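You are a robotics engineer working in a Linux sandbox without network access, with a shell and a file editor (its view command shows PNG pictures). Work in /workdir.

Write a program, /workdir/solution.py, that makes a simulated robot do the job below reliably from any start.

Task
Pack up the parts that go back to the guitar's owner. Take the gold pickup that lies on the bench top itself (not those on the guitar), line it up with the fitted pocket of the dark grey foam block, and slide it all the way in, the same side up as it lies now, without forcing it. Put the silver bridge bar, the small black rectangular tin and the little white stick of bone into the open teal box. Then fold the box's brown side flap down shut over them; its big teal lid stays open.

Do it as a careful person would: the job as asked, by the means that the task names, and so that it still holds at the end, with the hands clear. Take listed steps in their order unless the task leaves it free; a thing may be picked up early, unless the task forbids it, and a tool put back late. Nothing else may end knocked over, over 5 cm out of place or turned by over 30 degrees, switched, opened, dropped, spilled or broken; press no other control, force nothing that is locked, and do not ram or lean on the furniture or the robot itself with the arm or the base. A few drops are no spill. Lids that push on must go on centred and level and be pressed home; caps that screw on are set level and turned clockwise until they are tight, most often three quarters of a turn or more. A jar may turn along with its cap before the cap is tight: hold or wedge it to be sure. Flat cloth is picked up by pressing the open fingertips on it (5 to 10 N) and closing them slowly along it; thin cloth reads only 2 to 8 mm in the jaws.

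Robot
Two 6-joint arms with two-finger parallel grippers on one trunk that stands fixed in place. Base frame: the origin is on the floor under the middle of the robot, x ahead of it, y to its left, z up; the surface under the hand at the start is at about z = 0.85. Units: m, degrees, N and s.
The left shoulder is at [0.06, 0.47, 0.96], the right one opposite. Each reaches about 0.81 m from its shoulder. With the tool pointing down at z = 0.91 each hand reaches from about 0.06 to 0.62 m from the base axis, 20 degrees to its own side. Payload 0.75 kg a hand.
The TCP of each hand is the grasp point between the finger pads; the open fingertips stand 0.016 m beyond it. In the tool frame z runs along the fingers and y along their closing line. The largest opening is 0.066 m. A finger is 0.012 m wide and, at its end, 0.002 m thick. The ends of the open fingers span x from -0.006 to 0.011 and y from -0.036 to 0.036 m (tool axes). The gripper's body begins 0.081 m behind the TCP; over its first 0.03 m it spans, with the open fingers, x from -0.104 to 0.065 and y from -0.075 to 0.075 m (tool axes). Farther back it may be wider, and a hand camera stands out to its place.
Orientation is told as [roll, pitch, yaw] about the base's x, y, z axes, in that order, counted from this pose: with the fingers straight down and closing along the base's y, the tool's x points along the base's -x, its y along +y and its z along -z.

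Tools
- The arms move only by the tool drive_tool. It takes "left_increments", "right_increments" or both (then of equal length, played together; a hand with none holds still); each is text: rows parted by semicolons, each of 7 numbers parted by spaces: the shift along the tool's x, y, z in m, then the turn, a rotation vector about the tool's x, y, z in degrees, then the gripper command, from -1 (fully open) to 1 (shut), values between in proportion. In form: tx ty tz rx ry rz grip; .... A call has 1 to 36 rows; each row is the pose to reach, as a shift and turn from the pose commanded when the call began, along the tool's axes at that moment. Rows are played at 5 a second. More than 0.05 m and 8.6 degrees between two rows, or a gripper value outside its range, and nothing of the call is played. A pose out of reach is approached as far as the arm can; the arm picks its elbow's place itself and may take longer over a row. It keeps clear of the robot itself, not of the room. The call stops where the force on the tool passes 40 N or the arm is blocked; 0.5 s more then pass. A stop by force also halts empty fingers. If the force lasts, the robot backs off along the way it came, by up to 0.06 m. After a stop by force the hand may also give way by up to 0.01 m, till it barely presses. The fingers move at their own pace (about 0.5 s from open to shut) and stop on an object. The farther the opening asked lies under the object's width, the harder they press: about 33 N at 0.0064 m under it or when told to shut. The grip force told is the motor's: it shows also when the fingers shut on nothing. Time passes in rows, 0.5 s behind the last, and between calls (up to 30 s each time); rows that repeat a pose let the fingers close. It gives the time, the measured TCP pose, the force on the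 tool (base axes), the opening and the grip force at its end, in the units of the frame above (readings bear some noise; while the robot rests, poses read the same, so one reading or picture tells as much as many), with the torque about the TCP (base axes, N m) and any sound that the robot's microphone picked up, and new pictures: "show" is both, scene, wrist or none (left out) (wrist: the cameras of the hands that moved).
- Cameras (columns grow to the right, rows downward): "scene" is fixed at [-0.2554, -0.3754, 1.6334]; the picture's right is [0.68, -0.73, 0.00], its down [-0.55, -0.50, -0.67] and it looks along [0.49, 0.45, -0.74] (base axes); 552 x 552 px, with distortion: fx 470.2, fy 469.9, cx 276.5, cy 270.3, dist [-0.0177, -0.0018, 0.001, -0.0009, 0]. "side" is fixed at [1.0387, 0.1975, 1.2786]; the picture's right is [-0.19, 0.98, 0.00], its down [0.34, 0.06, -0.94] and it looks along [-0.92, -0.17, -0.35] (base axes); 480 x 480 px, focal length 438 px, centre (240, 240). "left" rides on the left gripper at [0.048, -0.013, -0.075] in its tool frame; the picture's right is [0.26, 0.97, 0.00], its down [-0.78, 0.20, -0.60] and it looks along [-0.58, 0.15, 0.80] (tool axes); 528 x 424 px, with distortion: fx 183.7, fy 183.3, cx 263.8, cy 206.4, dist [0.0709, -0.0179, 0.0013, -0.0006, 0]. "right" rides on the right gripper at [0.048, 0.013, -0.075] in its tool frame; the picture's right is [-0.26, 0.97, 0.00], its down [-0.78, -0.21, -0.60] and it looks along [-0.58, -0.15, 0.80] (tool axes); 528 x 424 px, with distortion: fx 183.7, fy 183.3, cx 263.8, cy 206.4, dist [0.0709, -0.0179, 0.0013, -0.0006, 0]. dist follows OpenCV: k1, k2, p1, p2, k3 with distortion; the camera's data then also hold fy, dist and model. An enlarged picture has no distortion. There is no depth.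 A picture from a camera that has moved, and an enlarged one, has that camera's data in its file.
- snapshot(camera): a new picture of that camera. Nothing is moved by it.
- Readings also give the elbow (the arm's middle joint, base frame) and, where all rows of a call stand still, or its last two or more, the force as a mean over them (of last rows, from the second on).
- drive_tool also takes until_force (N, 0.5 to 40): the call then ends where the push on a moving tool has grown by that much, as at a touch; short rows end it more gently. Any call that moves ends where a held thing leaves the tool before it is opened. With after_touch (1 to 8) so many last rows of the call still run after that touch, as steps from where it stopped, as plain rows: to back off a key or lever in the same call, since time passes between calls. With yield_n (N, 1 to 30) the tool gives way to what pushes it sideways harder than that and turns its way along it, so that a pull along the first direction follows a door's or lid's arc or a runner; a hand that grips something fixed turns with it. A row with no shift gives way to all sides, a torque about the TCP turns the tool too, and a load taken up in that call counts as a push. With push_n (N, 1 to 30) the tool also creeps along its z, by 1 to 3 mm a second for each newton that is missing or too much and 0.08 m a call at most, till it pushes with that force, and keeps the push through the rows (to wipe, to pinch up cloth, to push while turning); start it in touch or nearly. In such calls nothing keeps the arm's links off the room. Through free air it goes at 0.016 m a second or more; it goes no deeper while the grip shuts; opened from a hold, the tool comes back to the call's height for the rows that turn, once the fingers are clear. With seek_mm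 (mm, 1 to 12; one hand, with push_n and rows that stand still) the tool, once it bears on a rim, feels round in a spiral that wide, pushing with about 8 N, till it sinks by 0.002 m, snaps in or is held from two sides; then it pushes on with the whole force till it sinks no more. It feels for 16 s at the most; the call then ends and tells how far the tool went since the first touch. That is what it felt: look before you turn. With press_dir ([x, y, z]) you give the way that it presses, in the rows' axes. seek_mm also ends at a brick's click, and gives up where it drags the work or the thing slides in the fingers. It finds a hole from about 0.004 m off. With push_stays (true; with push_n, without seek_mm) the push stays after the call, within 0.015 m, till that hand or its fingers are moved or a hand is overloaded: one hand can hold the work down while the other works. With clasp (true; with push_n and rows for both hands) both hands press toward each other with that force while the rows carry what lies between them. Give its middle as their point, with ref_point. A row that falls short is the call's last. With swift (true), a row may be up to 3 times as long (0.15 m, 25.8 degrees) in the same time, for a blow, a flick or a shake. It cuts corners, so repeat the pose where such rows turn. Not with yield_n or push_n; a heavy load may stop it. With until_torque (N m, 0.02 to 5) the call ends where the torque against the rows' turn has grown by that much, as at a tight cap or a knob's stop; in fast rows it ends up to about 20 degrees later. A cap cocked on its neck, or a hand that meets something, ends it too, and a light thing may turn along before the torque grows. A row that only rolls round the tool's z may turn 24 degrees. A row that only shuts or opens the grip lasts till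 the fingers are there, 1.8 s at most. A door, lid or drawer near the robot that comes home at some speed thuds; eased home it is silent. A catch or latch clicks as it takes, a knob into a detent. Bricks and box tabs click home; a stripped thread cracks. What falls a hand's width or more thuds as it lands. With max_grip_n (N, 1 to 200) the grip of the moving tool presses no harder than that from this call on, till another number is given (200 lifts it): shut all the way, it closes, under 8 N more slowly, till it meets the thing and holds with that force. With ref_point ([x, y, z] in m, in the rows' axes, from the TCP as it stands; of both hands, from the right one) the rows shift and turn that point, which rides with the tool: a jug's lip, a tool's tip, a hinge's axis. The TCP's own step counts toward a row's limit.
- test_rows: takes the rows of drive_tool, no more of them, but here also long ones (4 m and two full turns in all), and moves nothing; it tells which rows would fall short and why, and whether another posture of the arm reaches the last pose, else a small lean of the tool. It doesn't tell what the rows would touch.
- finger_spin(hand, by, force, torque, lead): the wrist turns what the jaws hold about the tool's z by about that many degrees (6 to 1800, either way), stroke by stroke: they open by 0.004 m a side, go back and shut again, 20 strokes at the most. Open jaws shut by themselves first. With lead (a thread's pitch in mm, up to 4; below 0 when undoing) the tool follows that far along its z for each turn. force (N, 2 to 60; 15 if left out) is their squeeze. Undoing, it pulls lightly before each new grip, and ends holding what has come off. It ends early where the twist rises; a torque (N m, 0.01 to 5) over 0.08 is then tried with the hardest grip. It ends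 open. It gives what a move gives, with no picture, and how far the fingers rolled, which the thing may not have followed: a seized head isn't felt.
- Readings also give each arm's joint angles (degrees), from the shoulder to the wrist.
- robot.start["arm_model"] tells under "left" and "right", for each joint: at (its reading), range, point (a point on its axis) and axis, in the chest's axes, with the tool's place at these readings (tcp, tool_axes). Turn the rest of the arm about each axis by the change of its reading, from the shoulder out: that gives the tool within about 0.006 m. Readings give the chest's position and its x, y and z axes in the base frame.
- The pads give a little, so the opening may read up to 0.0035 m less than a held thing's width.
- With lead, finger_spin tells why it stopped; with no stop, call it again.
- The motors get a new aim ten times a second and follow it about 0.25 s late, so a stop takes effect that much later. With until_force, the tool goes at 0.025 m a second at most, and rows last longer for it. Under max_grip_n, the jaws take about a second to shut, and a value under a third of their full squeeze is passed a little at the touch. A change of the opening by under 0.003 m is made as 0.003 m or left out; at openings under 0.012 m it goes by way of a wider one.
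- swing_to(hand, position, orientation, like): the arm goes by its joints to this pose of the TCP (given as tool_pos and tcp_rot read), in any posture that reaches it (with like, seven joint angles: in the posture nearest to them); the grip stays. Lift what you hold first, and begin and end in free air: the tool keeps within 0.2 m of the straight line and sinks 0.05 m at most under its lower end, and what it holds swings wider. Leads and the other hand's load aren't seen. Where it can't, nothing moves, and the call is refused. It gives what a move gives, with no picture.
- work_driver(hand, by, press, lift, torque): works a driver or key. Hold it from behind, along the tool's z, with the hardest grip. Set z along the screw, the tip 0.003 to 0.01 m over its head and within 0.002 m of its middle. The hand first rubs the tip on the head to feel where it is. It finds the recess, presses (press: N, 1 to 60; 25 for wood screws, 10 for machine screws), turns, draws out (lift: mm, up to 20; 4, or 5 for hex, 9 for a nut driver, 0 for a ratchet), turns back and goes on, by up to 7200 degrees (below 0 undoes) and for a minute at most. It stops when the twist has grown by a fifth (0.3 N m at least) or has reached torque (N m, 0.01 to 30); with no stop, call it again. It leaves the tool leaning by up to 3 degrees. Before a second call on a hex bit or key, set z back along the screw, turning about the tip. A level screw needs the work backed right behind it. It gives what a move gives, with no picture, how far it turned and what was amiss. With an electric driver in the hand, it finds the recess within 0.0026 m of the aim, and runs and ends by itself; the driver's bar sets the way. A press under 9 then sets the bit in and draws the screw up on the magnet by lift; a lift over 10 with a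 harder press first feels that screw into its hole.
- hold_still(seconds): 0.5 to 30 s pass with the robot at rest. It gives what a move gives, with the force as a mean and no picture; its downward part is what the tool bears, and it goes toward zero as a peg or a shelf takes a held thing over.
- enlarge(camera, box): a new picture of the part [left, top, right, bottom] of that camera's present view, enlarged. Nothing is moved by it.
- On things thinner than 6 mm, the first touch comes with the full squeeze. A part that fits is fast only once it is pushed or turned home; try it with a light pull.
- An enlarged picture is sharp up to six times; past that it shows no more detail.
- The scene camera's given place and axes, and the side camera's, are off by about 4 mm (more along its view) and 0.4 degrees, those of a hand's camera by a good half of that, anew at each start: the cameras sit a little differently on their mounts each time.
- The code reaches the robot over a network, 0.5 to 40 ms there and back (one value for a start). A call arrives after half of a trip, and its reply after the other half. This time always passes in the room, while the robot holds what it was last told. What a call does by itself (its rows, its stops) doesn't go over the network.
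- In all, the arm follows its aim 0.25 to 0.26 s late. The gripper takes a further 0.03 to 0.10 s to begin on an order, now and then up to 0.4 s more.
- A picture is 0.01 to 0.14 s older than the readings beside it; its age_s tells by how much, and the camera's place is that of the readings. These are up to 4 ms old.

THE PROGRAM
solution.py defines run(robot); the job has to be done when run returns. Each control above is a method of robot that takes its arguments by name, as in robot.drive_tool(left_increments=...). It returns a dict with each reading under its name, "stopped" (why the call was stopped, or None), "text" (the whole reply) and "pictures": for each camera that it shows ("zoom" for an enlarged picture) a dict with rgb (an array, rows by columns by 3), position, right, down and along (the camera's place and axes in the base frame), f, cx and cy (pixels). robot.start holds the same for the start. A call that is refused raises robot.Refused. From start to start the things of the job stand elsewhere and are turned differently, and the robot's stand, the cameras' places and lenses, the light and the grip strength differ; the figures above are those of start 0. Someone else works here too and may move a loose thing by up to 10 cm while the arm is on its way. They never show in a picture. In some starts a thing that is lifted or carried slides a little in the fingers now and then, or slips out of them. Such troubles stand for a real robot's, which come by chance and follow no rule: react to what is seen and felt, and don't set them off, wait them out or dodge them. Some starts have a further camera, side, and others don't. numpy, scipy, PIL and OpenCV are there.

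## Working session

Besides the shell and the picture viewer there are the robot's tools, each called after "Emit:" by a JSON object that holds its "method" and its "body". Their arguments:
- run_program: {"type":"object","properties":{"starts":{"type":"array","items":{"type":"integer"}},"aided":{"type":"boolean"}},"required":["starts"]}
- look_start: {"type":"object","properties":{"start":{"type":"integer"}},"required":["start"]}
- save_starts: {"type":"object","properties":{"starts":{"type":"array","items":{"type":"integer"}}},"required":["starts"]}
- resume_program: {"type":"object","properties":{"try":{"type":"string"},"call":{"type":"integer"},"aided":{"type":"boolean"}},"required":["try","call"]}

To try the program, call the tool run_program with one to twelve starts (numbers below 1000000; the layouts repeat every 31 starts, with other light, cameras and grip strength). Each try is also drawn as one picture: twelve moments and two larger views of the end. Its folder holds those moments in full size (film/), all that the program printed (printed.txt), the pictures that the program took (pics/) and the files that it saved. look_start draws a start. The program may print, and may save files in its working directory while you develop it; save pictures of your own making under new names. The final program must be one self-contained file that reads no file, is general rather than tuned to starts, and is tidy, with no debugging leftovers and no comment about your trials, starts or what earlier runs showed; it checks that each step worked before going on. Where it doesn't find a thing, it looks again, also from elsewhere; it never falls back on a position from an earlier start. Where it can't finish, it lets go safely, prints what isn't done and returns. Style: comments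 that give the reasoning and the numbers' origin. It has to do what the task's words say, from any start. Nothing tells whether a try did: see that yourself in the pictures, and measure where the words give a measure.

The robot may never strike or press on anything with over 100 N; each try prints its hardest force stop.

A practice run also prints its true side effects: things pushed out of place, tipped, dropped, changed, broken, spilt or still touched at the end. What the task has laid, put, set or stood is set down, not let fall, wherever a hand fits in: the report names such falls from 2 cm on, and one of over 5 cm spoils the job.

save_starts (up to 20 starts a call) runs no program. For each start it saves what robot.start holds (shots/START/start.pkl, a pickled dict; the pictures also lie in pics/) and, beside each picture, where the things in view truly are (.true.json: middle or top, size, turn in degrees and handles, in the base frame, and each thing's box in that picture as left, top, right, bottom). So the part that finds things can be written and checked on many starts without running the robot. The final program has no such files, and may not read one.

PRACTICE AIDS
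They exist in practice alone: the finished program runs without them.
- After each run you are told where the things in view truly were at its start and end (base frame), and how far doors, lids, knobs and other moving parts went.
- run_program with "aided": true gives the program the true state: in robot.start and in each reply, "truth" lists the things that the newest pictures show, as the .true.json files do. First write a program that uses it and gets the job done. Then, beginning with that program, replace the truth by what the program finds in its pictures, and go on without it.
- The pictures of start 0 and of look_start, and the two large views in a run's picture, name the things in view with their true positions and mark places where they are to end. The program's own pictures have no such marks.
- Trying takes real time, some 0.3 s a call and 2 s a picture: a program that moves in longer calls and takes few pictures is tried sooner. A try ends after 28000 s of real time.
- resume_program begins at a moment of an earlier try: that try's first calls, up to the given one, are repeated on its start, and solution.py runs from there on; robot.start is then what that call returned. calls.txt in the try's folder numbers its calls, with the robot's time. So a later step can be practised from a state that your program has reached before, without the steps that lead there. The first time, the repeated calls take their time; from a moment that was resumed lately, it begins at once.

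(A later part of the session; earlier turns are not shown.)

View /workdir/tmp/a.png

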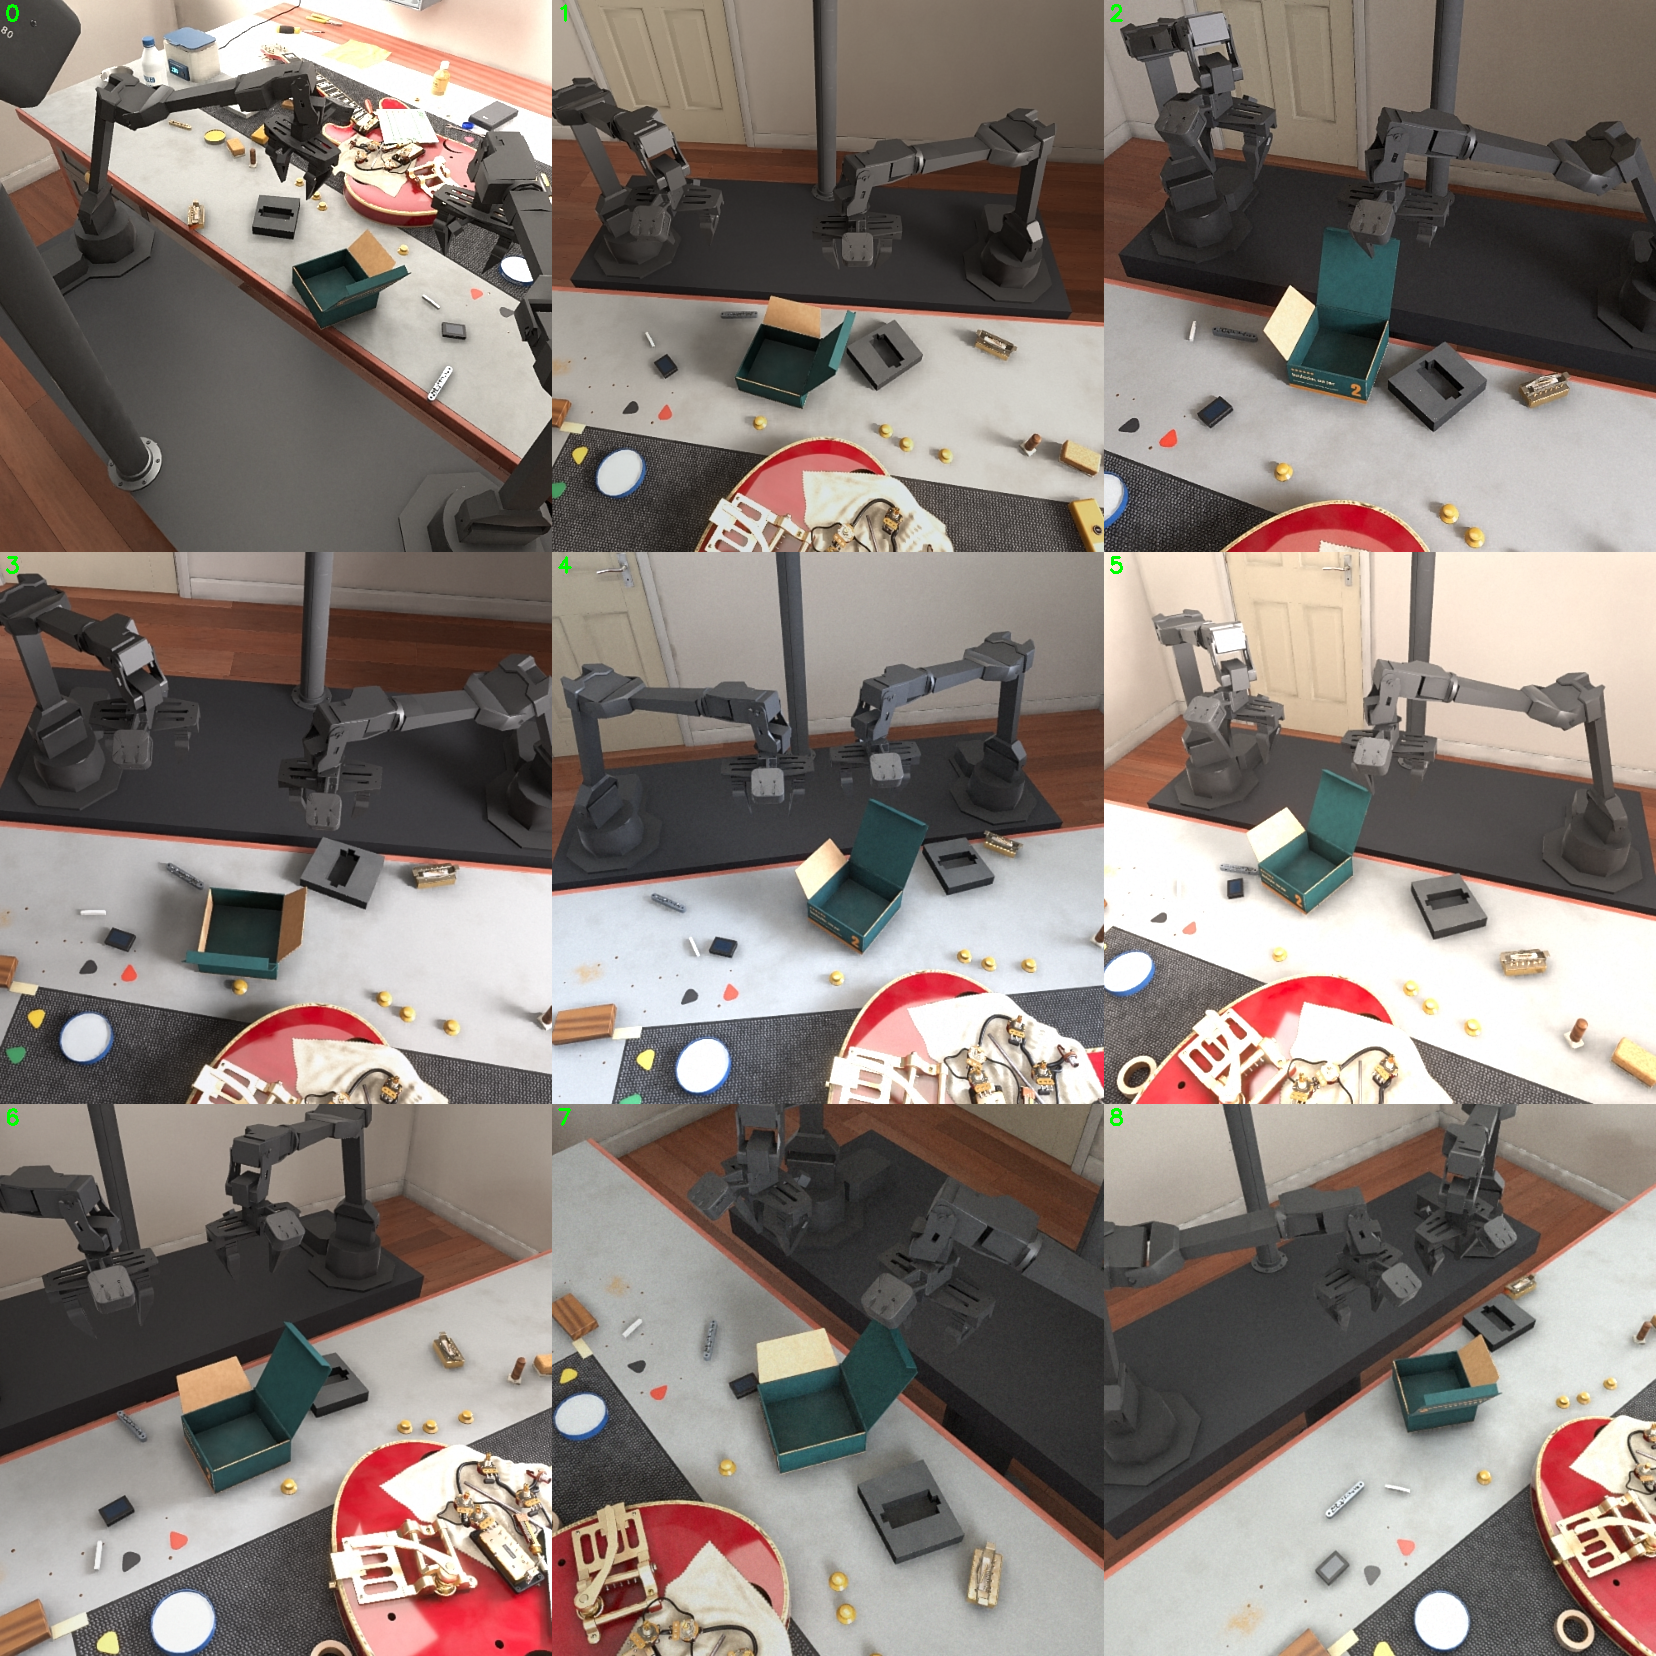

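View /workdir/tmp/b.png

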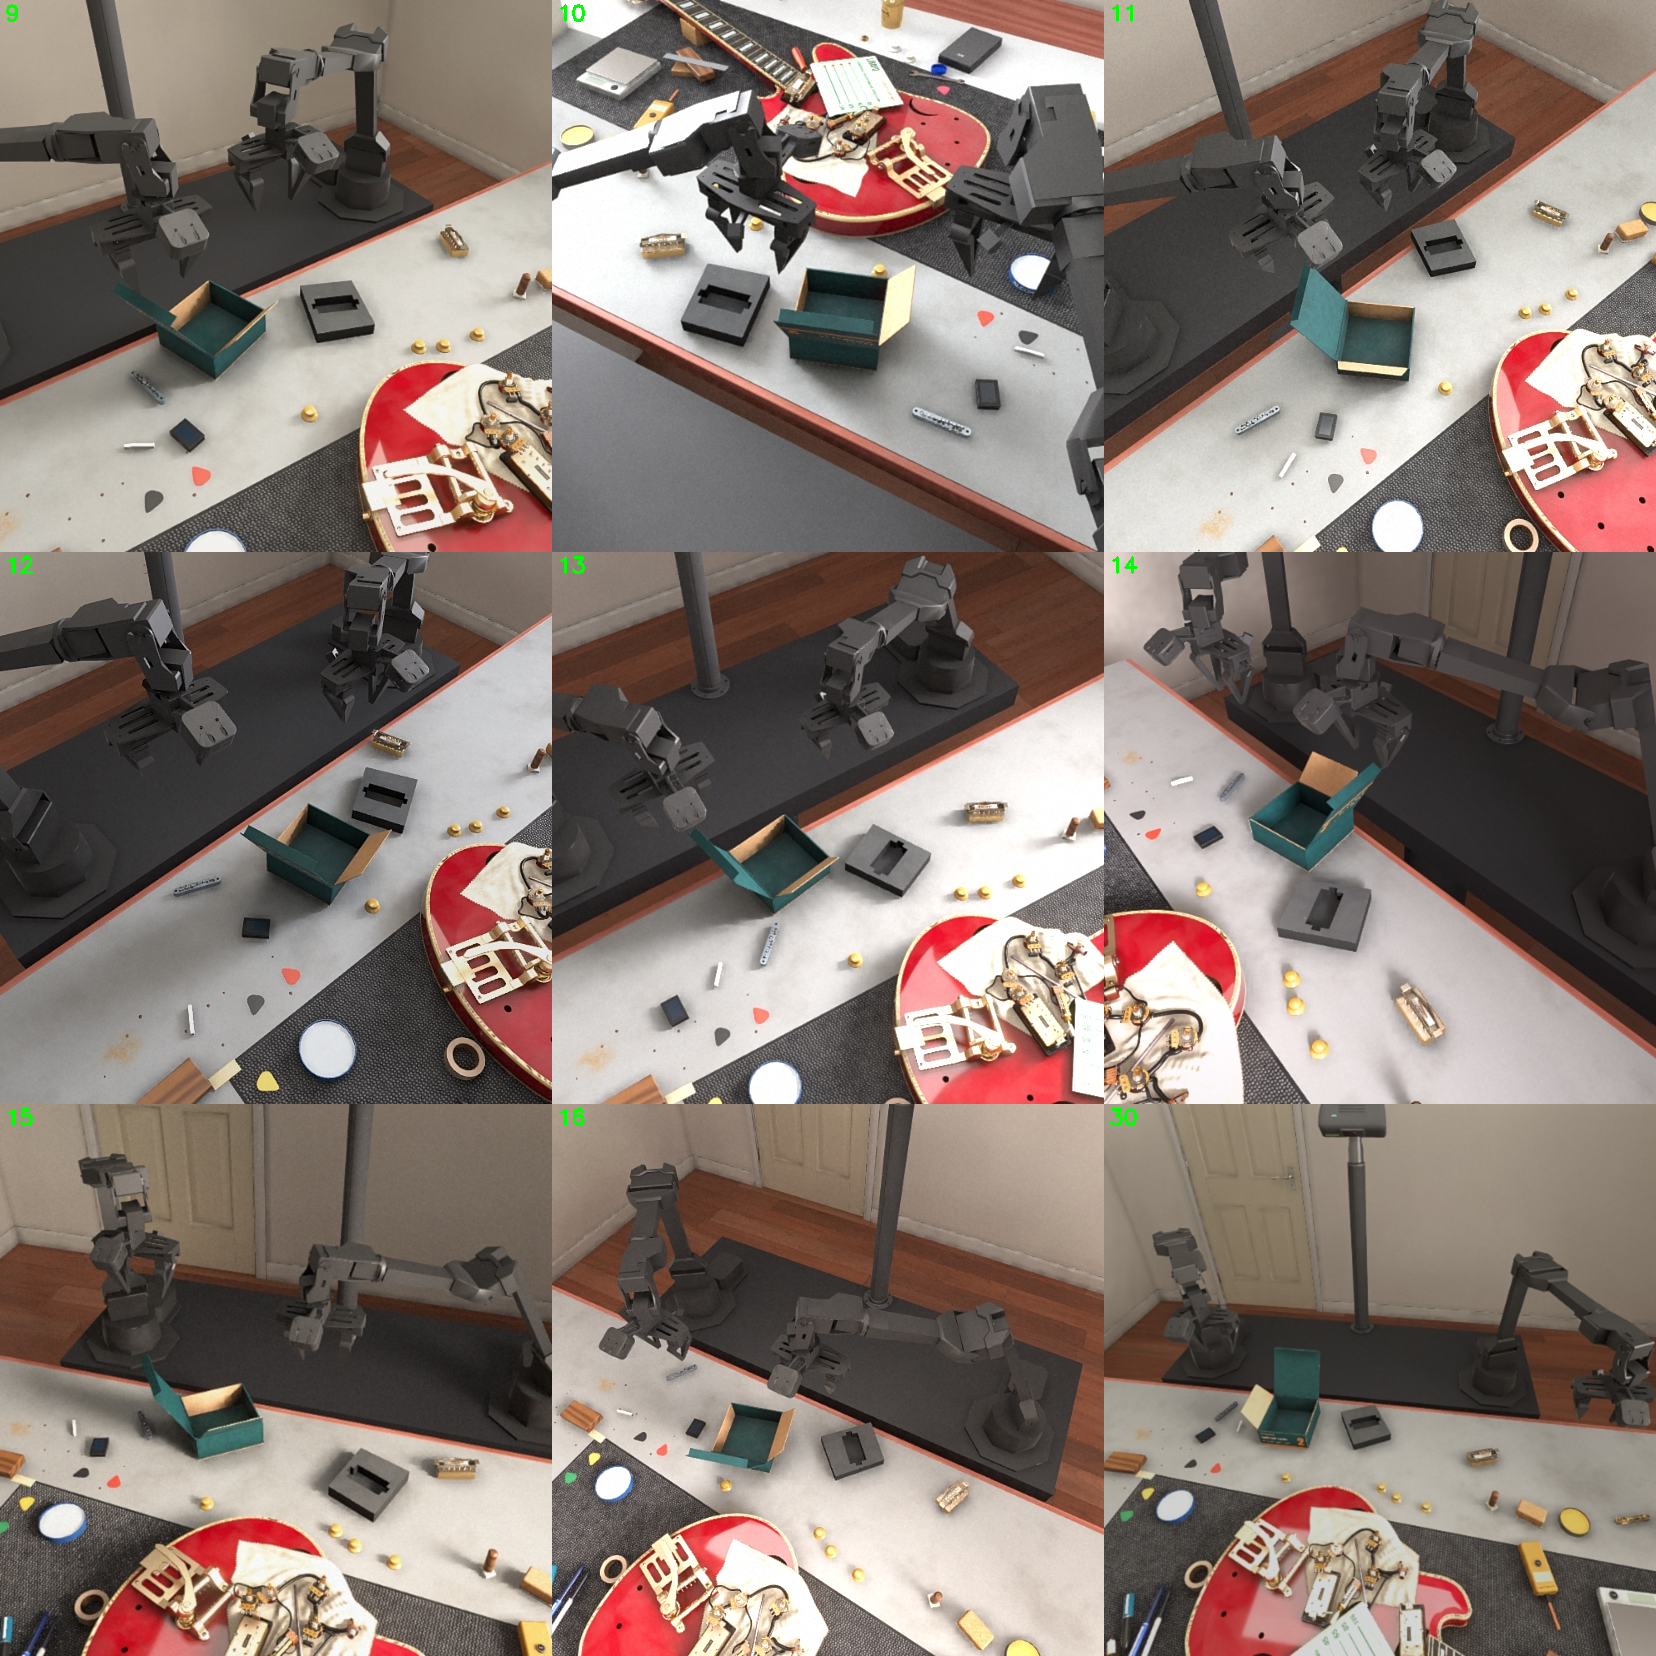

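View /workdir/tmp/c.png

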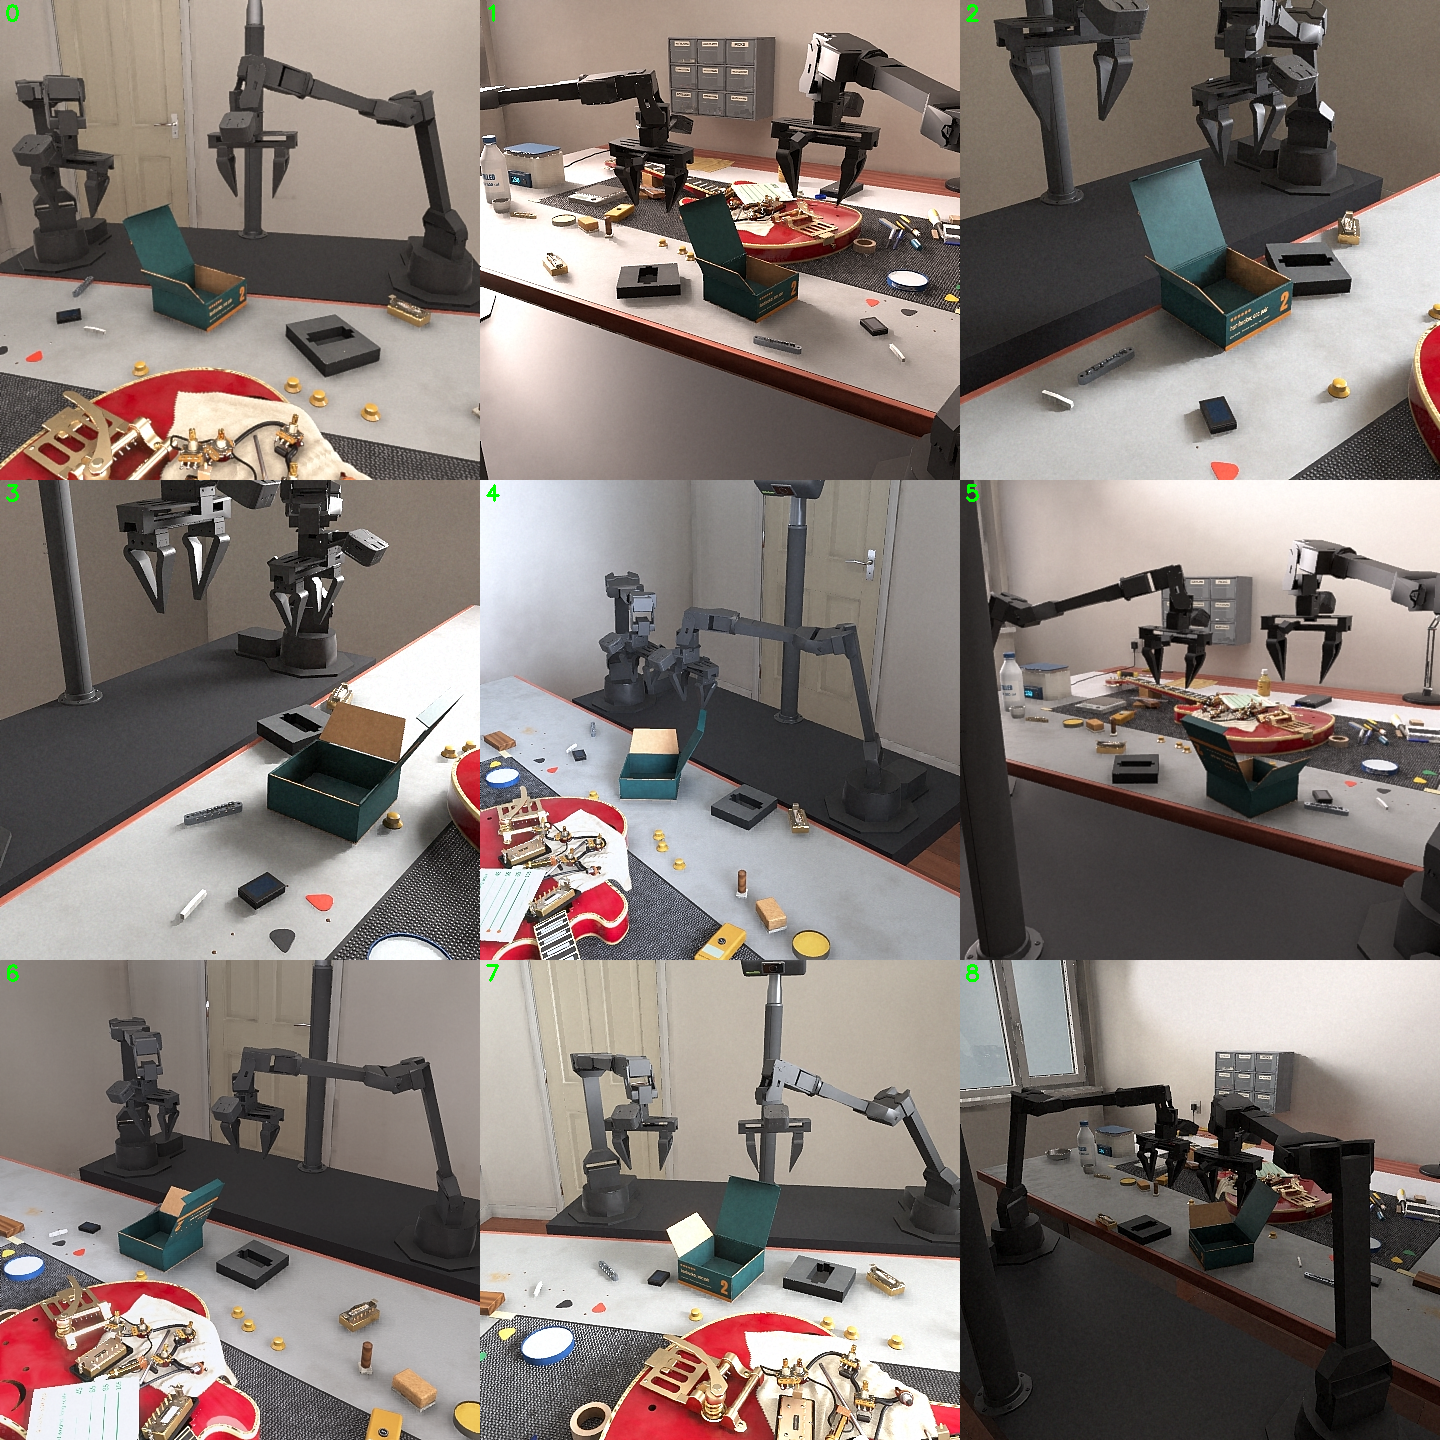

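View /workdir/tmp/d.png

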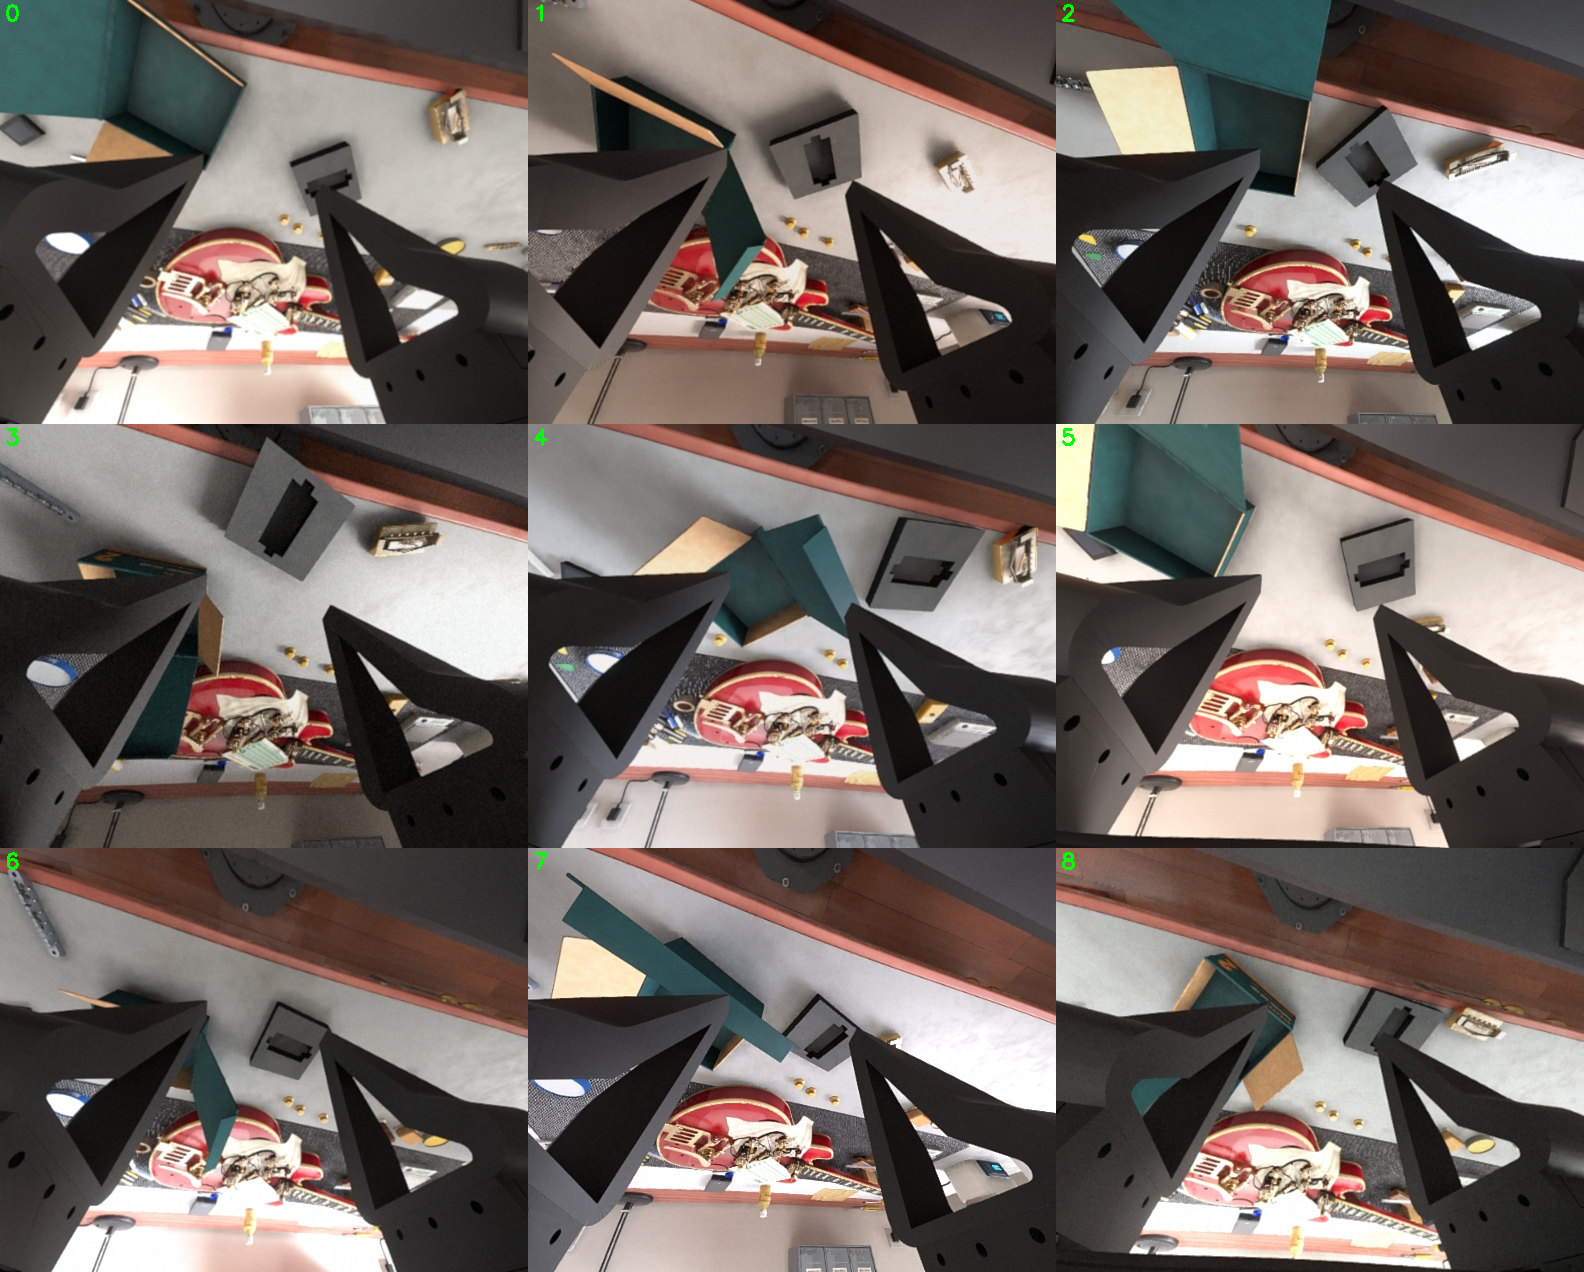

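```bash
cd /workdir; cat > solution.py <<'E'
import numpy as np, cv2, pickle
def run(robot):
    tr=robot.start['truth']
    print(type(tr)); print(tr)
    for cam in ['scene','side']:
        p=robot.start[ 'pictures'][cam] if 'pictures' in robot.start else robot.start[cam]
        things=tr['things'] if isinstance(tr,dict) and 'things' in tr else tr
        for t in things:
            if t['name'] in ('new neck pickup','foam tray','nickel guitar bridge','pick tin','bone nut blank','pickup box') and 'centre' in t:
                c=np.array(t['centre'])-p['position']
                z=c@p['along']; u=p['cx']+p['f']*(c@p['right'])/z; v=p['cy']+p['f']*(c@p['down'])/z
                r=max(46,p['f']*max(t['size'])*(1.3 if 'box' in t['name'] else 0.7)/z)
                try:
                    o=robot.enlarge(camera=cam,box=[int(u-r),int(v-r),int(u+r),int(v+r)])
                    z=o['pictures']['zoom']
                    print(t['name'],{k:(v if k!='rgb' else v.shape) for k,v in z.items()}, o['text'][:300])
                except Exception as e: print(e)
E
```

```text
(no output)
```

Emit:
{"method": "run_program", "body": {"starts": [2], "aided": true}}

```text
start 2: the program ran to its end; ended at 0 s after 12 calls; force stops 0; side effects: none; picture: runs/003_start2/film.png
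truly, at the start (base frame, m): new neck pickup middle [0.313, 0.28, 0.865], turned -53.0 degrees; foam tray pocket top [0.348, 0.118, 0.854], turned -127.0 degrees; nickel guitar bridge middle [0.334, -0.249, 0.857], turned -88.0 degrees; pickup box top [0.341, -0.05, 0.853], turned 90.0 degrees; pick tin middle [0.489, -0.204, 0.854], turned -25.0 degrees; bone nut blank middle [0.345, -0.325, 0.854], turned 21.0 degrees; box flap middle [0.342, -0.133, 0.932], turned to 126.0 degrees (shut 0.0, open 170.0); box lid middle [0.239, -0.051, 0.974], turned to 118.2 degrees (shut 0.0, open 175.0); pickup box middle [0.341, -0.05, 0.878], turned 90.0 degrees; foam tray middle [0.351, 0.117, 0.862], turned -127.0 degrees; gold control knob middle [0.552, -0.065, 0.857], turned -90.0 degrees; gold control knob middle [0.548, 0.172, 0.857], turned -90.0 degrees; pick tin lid middle [0.489, -0.205, 0.86], turned to -0.0 degrees (shut 0.0, open 120.0); gold control knob middle [0.57, 0.21, 0.857], turned -90.0 degrees; guitar pick middle [0.546, -0.25, 0.851], turned -80.0 degrees; guitar pick middle [0.546, -0.321, 0.851], turned 40.0 degrees
truly, at the end (base frame, m): new neck pickup middle [0.313, 0.28, 0.865], turned -53.0 degrees; foam tray pocket top [0.348, 0.118, 0.854], turned -127.0 degrees; nickel guitar bridge middle [0.334, -0.249, 0.857], turned -88.0 degrees; pickup box top [0.341, -0.05, 0.853], turned 90.0 degrees; pick tin middle [0.489, -0.204, 0.854], turned -25.0 degrees; bone nut blank middle [0.345, -0.325, 0.854], turned 21.0 degrees; box flap middle [0.342, -0.133, 0.932], turned to 126.0 degrees (shut 0.0, open 170.0); box lid middle [0.239, -0.051, 0.974], turned to 118.2 degrees (shut 0.0, open 175.0); pickup box middle [0.341, -0.05, 0.878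], turned 90.0 degrees; foam tray middle [0.351, 0.117, 0.862], turned -127.0 degrees; gold control knob middle [0.552, -0.065, 0.857], turned -90.0 degrees; gold control knob middle [0.548, 0.172, 0.857], turned -90.0 degrees; pick tin lid middle [0.489, -0.205, 0.86], turned to -0.0 degrees (shut 0.0, open 120.0); gold control knob middle [0.57, 0.21, 0.857], turned -90.0 degrees; guitar pick middle [0.546, -0.25, 0.851], turned -80.0 degrees; guitar pick middle [0.546, -0.321, 0.851], turned 40.0 degrees
truly, parts that move: box flap turns from 0 (shut) to 170 (open) degrees: 126 at the start, 126 to 126 on the way, 126 at the end; box lid turns from 0 (shut) to 175 (open) degrees: 118.2 at the start, 118.2 to 118.2 on the way, 118.2 at the end; pick tin lid turns from 0 (shut) to 120 (open) degrees: -0 at the start, -0 to -0 on the way, -0 at the end
0.9167, 0.1825, 1.5961]), 'right': array([-0.2743,  0.9616,  0.    ]), 'down': array([ 0.6369,  0.1817, -0.7492]), 'along': array([-0.7205, -0.2055, -0.6623]), 'f': 1481.7, 'cx': 381.2, 'cy': 73.7, 'age_s': 0.089, 'rgb': (552, 552, 3)} 2.60 times; it has an f, cx and cy of its own
foam tray {'position': array([0.9167, 0.1825, 1.5961]), 'right': array([-0.2743,  0.9616,  0.    ]), 'down': array([ 0.6369,  0.1817, -0.7492]), 'along': array([-0.7205, -0.2055, -0.6623]), 'f': 2826.8, 'cx': -9.7, 'cy': -276.3, 'age_s': 0.085, 'rgb': (552, 552, 3)} 4.96 times; it has an f, cx and cy of its own
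new neck pickup {'position': array([ 0.8623, -0.565 ,  1.3463]), 'right': array([0.6649, 0.7469, 0.    ]), 'down': array([ 0.3459, -0.3079, -0.8863]), 'along': array([-0.662 ,  0.5893, -0.463 ]), 'f': 3157.3, 'cx': -532.2, 'cy': 313.0, 'age_s': 0.117, 'rgb': (480, 480, 3)} 5.22 times; it has an f, cx and cy of its own
nickel guitar bridge {'position': array([ 0.8623, -0.565 ,  1.3463]), 'right': array([0.6649, 0.7469, 0.    ]), 'down': array([ 0.3459, -0.3079, -0.8863]), 'along': array([-0.662 ,  0.5893, -0.463 ]), 'f': 3090.1, 'cx': 709.8, 'cy': -380.4, 'age_s': 0.101, 'rgb': (480, 480, 3)} 5.11 times; it has an f, cx and cy of its own
pick tin {'position': array([ 0.8623, -0.565 ,  1.3463]), 'right': array([0.6649, 0.7469, 0.    ]), 'down': array([ 0.3459, -0.3079, -0.8863]), 'along': array([-0.662 ,  0.5893, -0.463 ]), 'f': 3157.3, 'cx': 146.1, 'cy': -657.4, 'age_s': 0.097, 'rgb': (480, 480, 3)} 5.22 times; it has an f, cx and cy of its own
bone nut blank {'position': array([ 0.8623, -0.565 ,  1.3463]), 'right': array([0.6649, 0.7469, 0.    ]), 'down': array([ 0.3459, -0.3079, -0.8863]), 'along': array([-0.662 ,  0.5893, -0.463 ]), 'f': 3157.3, 'cx': 975.7, 'cy': -573.9, 'age_s': 0.104, 'rgb': (480, 480, 3)} 5.22 times; it has an f, cx and cy of its own
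pickup box {'position': array([ 0.8623, -0.565 ,  1.3463]), 'right': array([0.6649, 0.7469, 0.    ]), 'down': array([ 0.3459, -0.3079, -0.8863]), 'along': array([-0.662 ,  0.5893, -0.463 ]), 'f': 1190.5, 'cx': 188.9, 'cy': 135.7, 'age_s': 0.087, 'rgb': (480, 480, 3)} 1.97 times; it has an f, cx and cy of its own
foam tray {'position': array([ 0.8623, -0.565 ,  1.3463]), 'right': array([0.6649, 0.7469, 0.    ]), 'down': array([ 0.3459, -0.3079, -0.8863]), 'along': array([-0.662 ,  0.5893, -0.463 ]), 'f': 2616.9, 'cx': -216.2, 'cy': 127.6, 'age_s': 0.117, 'rgb': (480, 480, 3)} 4.32 times; it has an f, cx and cy of its own
```

```bash
cd /workdir; ls -R runs/003_start2 | head -60; head -c 1500 runs/003_start2/printed.txt; cat runs/003_start2/calls.txt; cat > dev/grid.py <<'E'
import sys,cv2,numpy as np
out=sys.argv[1]; n=int(sys.argv[2]); w=int(sys.argv[3])
ims=[]
for f in sys.argv[4:]:
    im=cv2.imread(f); h=int(w*im.shape[0]/im.shape[1])
    im=cv2.resize(im,(w,h),interpolation=cv2.INTER_AREA if im.shape[1]>w else cv2.INTER_CUBIC)
    cv2.putText(im,f.split('/')[-1][:-4] if len(set(x.split('/')[-1] for x in sys.argv[4:]))==len(sys.argv[4:]) else f.split('/')[1]+' '+f.split('/')[-1][:-4],(3,14),0,0.45,(0,255,0),1)
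    ims.append(im)
H=max(i.shape[0] for i in ims)
ims=[np.vstack([i,np.zeros((H-i.shape[0],w,3),np.uint8)]) for i in ims]
while len(ims)%n: ims.append(np.zeros_like(ims[0]))
cv2.imwrite(out,np.vstack([np.hstack(ims[i:i+n]) for i in range(0,len(ims),n)]))
E
python3 dev/grid.py tmp/a.png 4 480 runs/003_start2/pics/*zoom*.png
```

```text
runs/003_start2:
calls.txt
film
film.png
pics
printed.txt
solution.py

runs/003_start2/film:
00_0s.png
01_0s.png
02_0s.png
03_0s.png
04_0s.png
05_0s.png
06_0s.png
07_0s.png
08_0s.png
09_0s.png
10_0s.png
11_0s.png

runs/003_start2/pics:
000_left.json
000_left.png
000_right.json
000_right.png
000_scene.json
000_scene.png
000_side.json
000_side.png
001_zoom.json
001_zoom.png
002_zoom.json
002_zoom.png
003_zoom.json
003_zoom.png
004_zoom.json
004_zoom.png
005_zoom.json
005_zoom.png
006_zoom.json
006_zoom.png
007_zoom.json
007_zoom.png
008_zoom.json
008_zoom.png
009_zoom.json
009_zoom.png
010_zoom.json
010_zoom.png
011_zoom.json
011_zoom.png
012_zoom.json
012_zoom.png
<class 'list'>
[{'name': 'new neck pickup', 'centre': [0.313, 0.28, 0.865], 'size': [0.085, 0.037, 0.03], 'yaw': -53.0, 'tilt': 0, 'foot_top_z': [0.85, 0.879]}, {'name': 'foam tray pocket', 'top': [0.348, 0.118, 0.854], 'size': [0.072, 0.039], 'yaw': -127.0}, {'name': 'nickel guitar bridge', 'centre': [0.334, -0.249, 0.857], 'size': [0.084, 0.012, 0.014], 'yaw': -88.0, 'tilt': 0, 'foot_top_z': [0.85, 0.864]}, {'name': 'pickup box', 'top': [0.341, -0.05, 0.853], 'size': [0.112, 0.116], 'yaw': 90.0}, {'name': 'pick tin', 'centre': [0.489, -0.204, 0.854], 'size': [0.044, 0.03, 0.009], 'yaw': -25.0, 'tilt': 0, 'foot_top_z': [0.85, 0.859]}, {'name': 'bone nut blank', 'centre': [0.345, -0.325, 0.854], 'size': [0.043, 0.005, 0.008], 'yaw': 21.0, 'tilt': 0, 'foot_top_z': [0.85, 0.858]}, {'name':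 'box flap', 'centre': [0.342, -0.133, 0.932], 'handles': [[0.344, -0.149, 0.954]], 'moves': 'turns', 'axis': [1.0, 0.0, 0.0], 'pivot': [0.408, -0.115, 0.907], 'now': 126.0, 'shut_open': [0.0, 170.0]}, {'name': 'box lid', 'centre': [0.239, -0.051, 0.974], 'handles': [[0.216, -0.051, 1.031]], 'moves': 'turns', 'axis': [0.0, -1.0, 0.0], 'pivot': [0.274, -0.05, 0.908], 'now': 118.2, 'shut_open': [0.0, 175.0]}, {'name': 'pickup box', 'centre': [0.341, -0.05, 0.878], 'size': [0.13, 0.134, 0.056], 'yaw': 90.0, 'tilt': 0, 'foot_top_z': [0.85, 0.906]}, {'name': 'foam tray', 'centre': [0.351, 0.117, 0.862], 'size': [0.111, 0.126, 0.025], 'yaw': -127.0, 'tilt': 0, 'foot_top_z': [0.85, 0.875]}, {'name': 1 0.1 s enlarge
2 0.1 s enlarge
3 0.1 s enlarge
4 0.2 s enlarge
5 0.2 s enlarge
6 0.3 s enlarge
7 0.3 s enlarge
8 0.3 s enlarge
9 0.4 s enlarge
10 0.4 s enlarge
11 0.5 s enlarge
12 0.5 s enlarge
```

View /workdir/tmp/a.png

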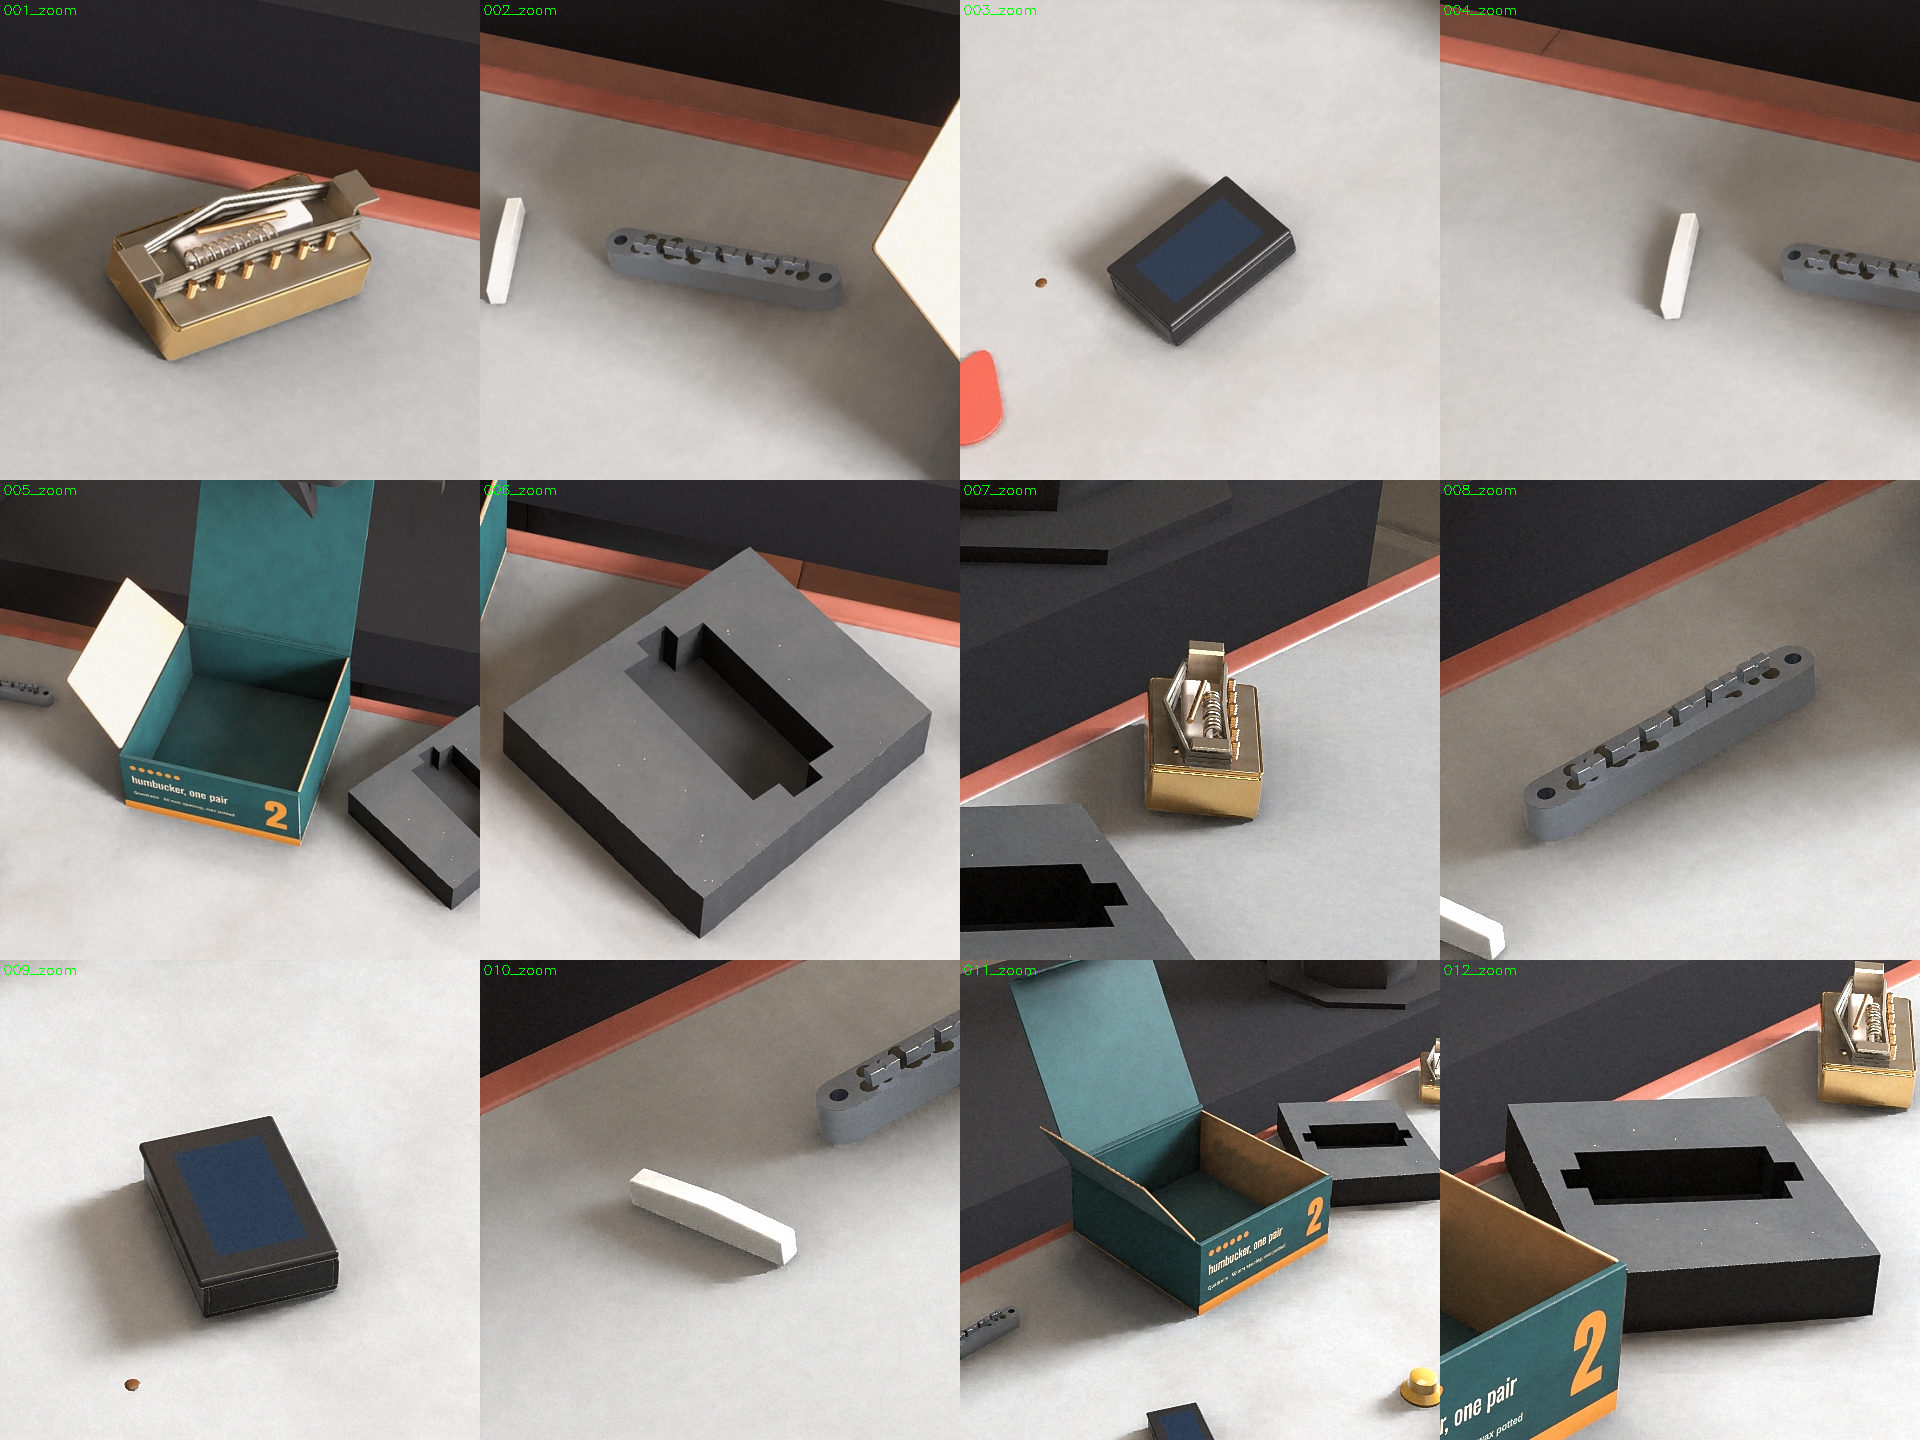

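```bash
cd /workdir; cat > dev/lib0.py <<'E'
import numpy as np, cv2, pickle
from scipy.spatial.transform import Rotation as Rot
R0=np.diag([-1.,1,-1])
def rpy(a): return Rot.from_euler('xyz',a,degrees=True).as_matrix()@R0
def torpy(R): return Rot.from_matrix(R@R0).as_euler('xyz',degrees=True)
LOG=[]
class Arm:
    def __init__(s,robot,side):
        s.r=robot; s.side=side; s.grip=-1; s.take(robot.start); s.cp=s.p.copy(); s.cR=s.R.copy()
    def take(s,o):
        s.o=o; s.p=np.array(o[s.side+'_tool_pos']); s.R=rpy(o[s.side+'_tcp_rot']); s.f=np.array(o[s.side+'_contact_force']); s.w=o[s.side+'_width']; s.q=o[s.side+'_joint angles']
    def show(s,tag):
        print(f"{tag:14s} t={s.o['time']:.1f} cmd",np.round(s.cp,4),np.round(torpy(s.cR),1),'err mm',np.round((s.p-s.cp)*1000,1),'deg',np.round(Rot.from_matrix(s.R@s.cR.T).as_rotvec(degrees=True),1),'F',s.f,'w',s.w,s.o[s.side+'_grasp_force'],'q',s.q,s.o['stopped'])
    def go(s,p,R=None,grip=None,step=0.03,astep=8,hold=0,tag='go',**kw):
        p=np.array(p,float); R=s.cR if R is None else R
        if grip is not None: s.grip=grip
        d=s.cR.T@(p-s.cp); rv=Rot.from_matrix(s.cR.T@R).as_rotvec(degrees=True)
        n=int(max(1,np.ceil(np.linalg.norm(d)/step),np.ceil(np.linalg.norm(rv)/astep)))
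        rows=[list(d*k/n)+list(rv*k/n)+[s.grip] for k in list(range(1,n+1))+[n]*hold]
        o=s.r.drive_tool(**{s.side+'_increments':';'.join(' '.join(f'{v:.5f}' for v in r) for r in rows)},**kw)
        s.cp=p; s.cR=R; s.take(o); s.show(tag); LOG.append((tag,s.side,p,R,o)); return o
    def swing(s,p,R,**kw):
        o=s.r.swing_to(hand=s.side,position=[float(v) for v in p],orientation=[float(v) for v in torpy(R)],**kw)
        s.cp=np.array(p,float); s.cR=R; s.take(o); s.show('swing'); LOG.append(('swing',s.side,p,R,o)); return o
def snap(robot,cam,tag='snap'):
    o=robot.snapshot(camera=cam); LOG.append((tag,cam,None,None,o)); return o['pictures'][cam]
def zoom(robot,cam,box,tag='zoom'):
    o=robot.enlarge(camera=cam,box=[int(b) for b in box]); LOG.append((tag,cam,None,None,o)); return o['pictures']['zoom']
def save(): pickle.dump(LOG,open('log.pkl','wb'))
def truth(o):
    return {(t['name'] if 'top' not in t or 'pocket' in t['name'] else t['name']+' floor'):t for t in o['truth']}
E
cat > dev/e1.py <<'E'
def run(robot):
    T=truth(robot.start); L=Arm(robot,'left')
    fo=np.array(T['foam tray']['centre'])
    print(T['foam tray'])
    try:
        L.go([fo[0],fo[1]+0.1,1.07],rpy([0,0,0]))
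        print(L.o['text'])
        for z in (1.0,0.95):
            for yaw in (0,-60,-120,-60,0,60):
                R=rpy([0,0,yaw])
                p=np.array([fo[0],fo[1],z])-R[:,0]*(-0.04)
                L.go(p,R,show='wrist',tag='view')
        p=L.cp.copy()
        for ax in range(3):
            for k in [1,2,3,4,5,6,7,8,7,6,5,4,3,2,1,0]:
                d=np.zeros(3); d[ax]=k*0.001
                L.go(p+d,tag='step%d'%ax)
        o=robot.hold_still(seconds=3); L.take(o); L.show('hold'); print(o['text'])
        z=zoom(robot,'left',[100,20,400,260]); print({k:(v if k!='rgb' else v.shape) for k,v in z.items()})
        z=zoom(robot,'left',[0,0,528,424]); print({k:(v if k!='rgb' else v.shape) for k,v in z.items()})
        L.go(p+[0,0.1,0.05],grip=1,show='wrist',hold=3)
        L.go(L.cp,grip=0,show='wrist',hold=3)
    finally: save()
E
cat dev/lib0.py dev/e1.py > solution.py
```

```text
(no output)
```

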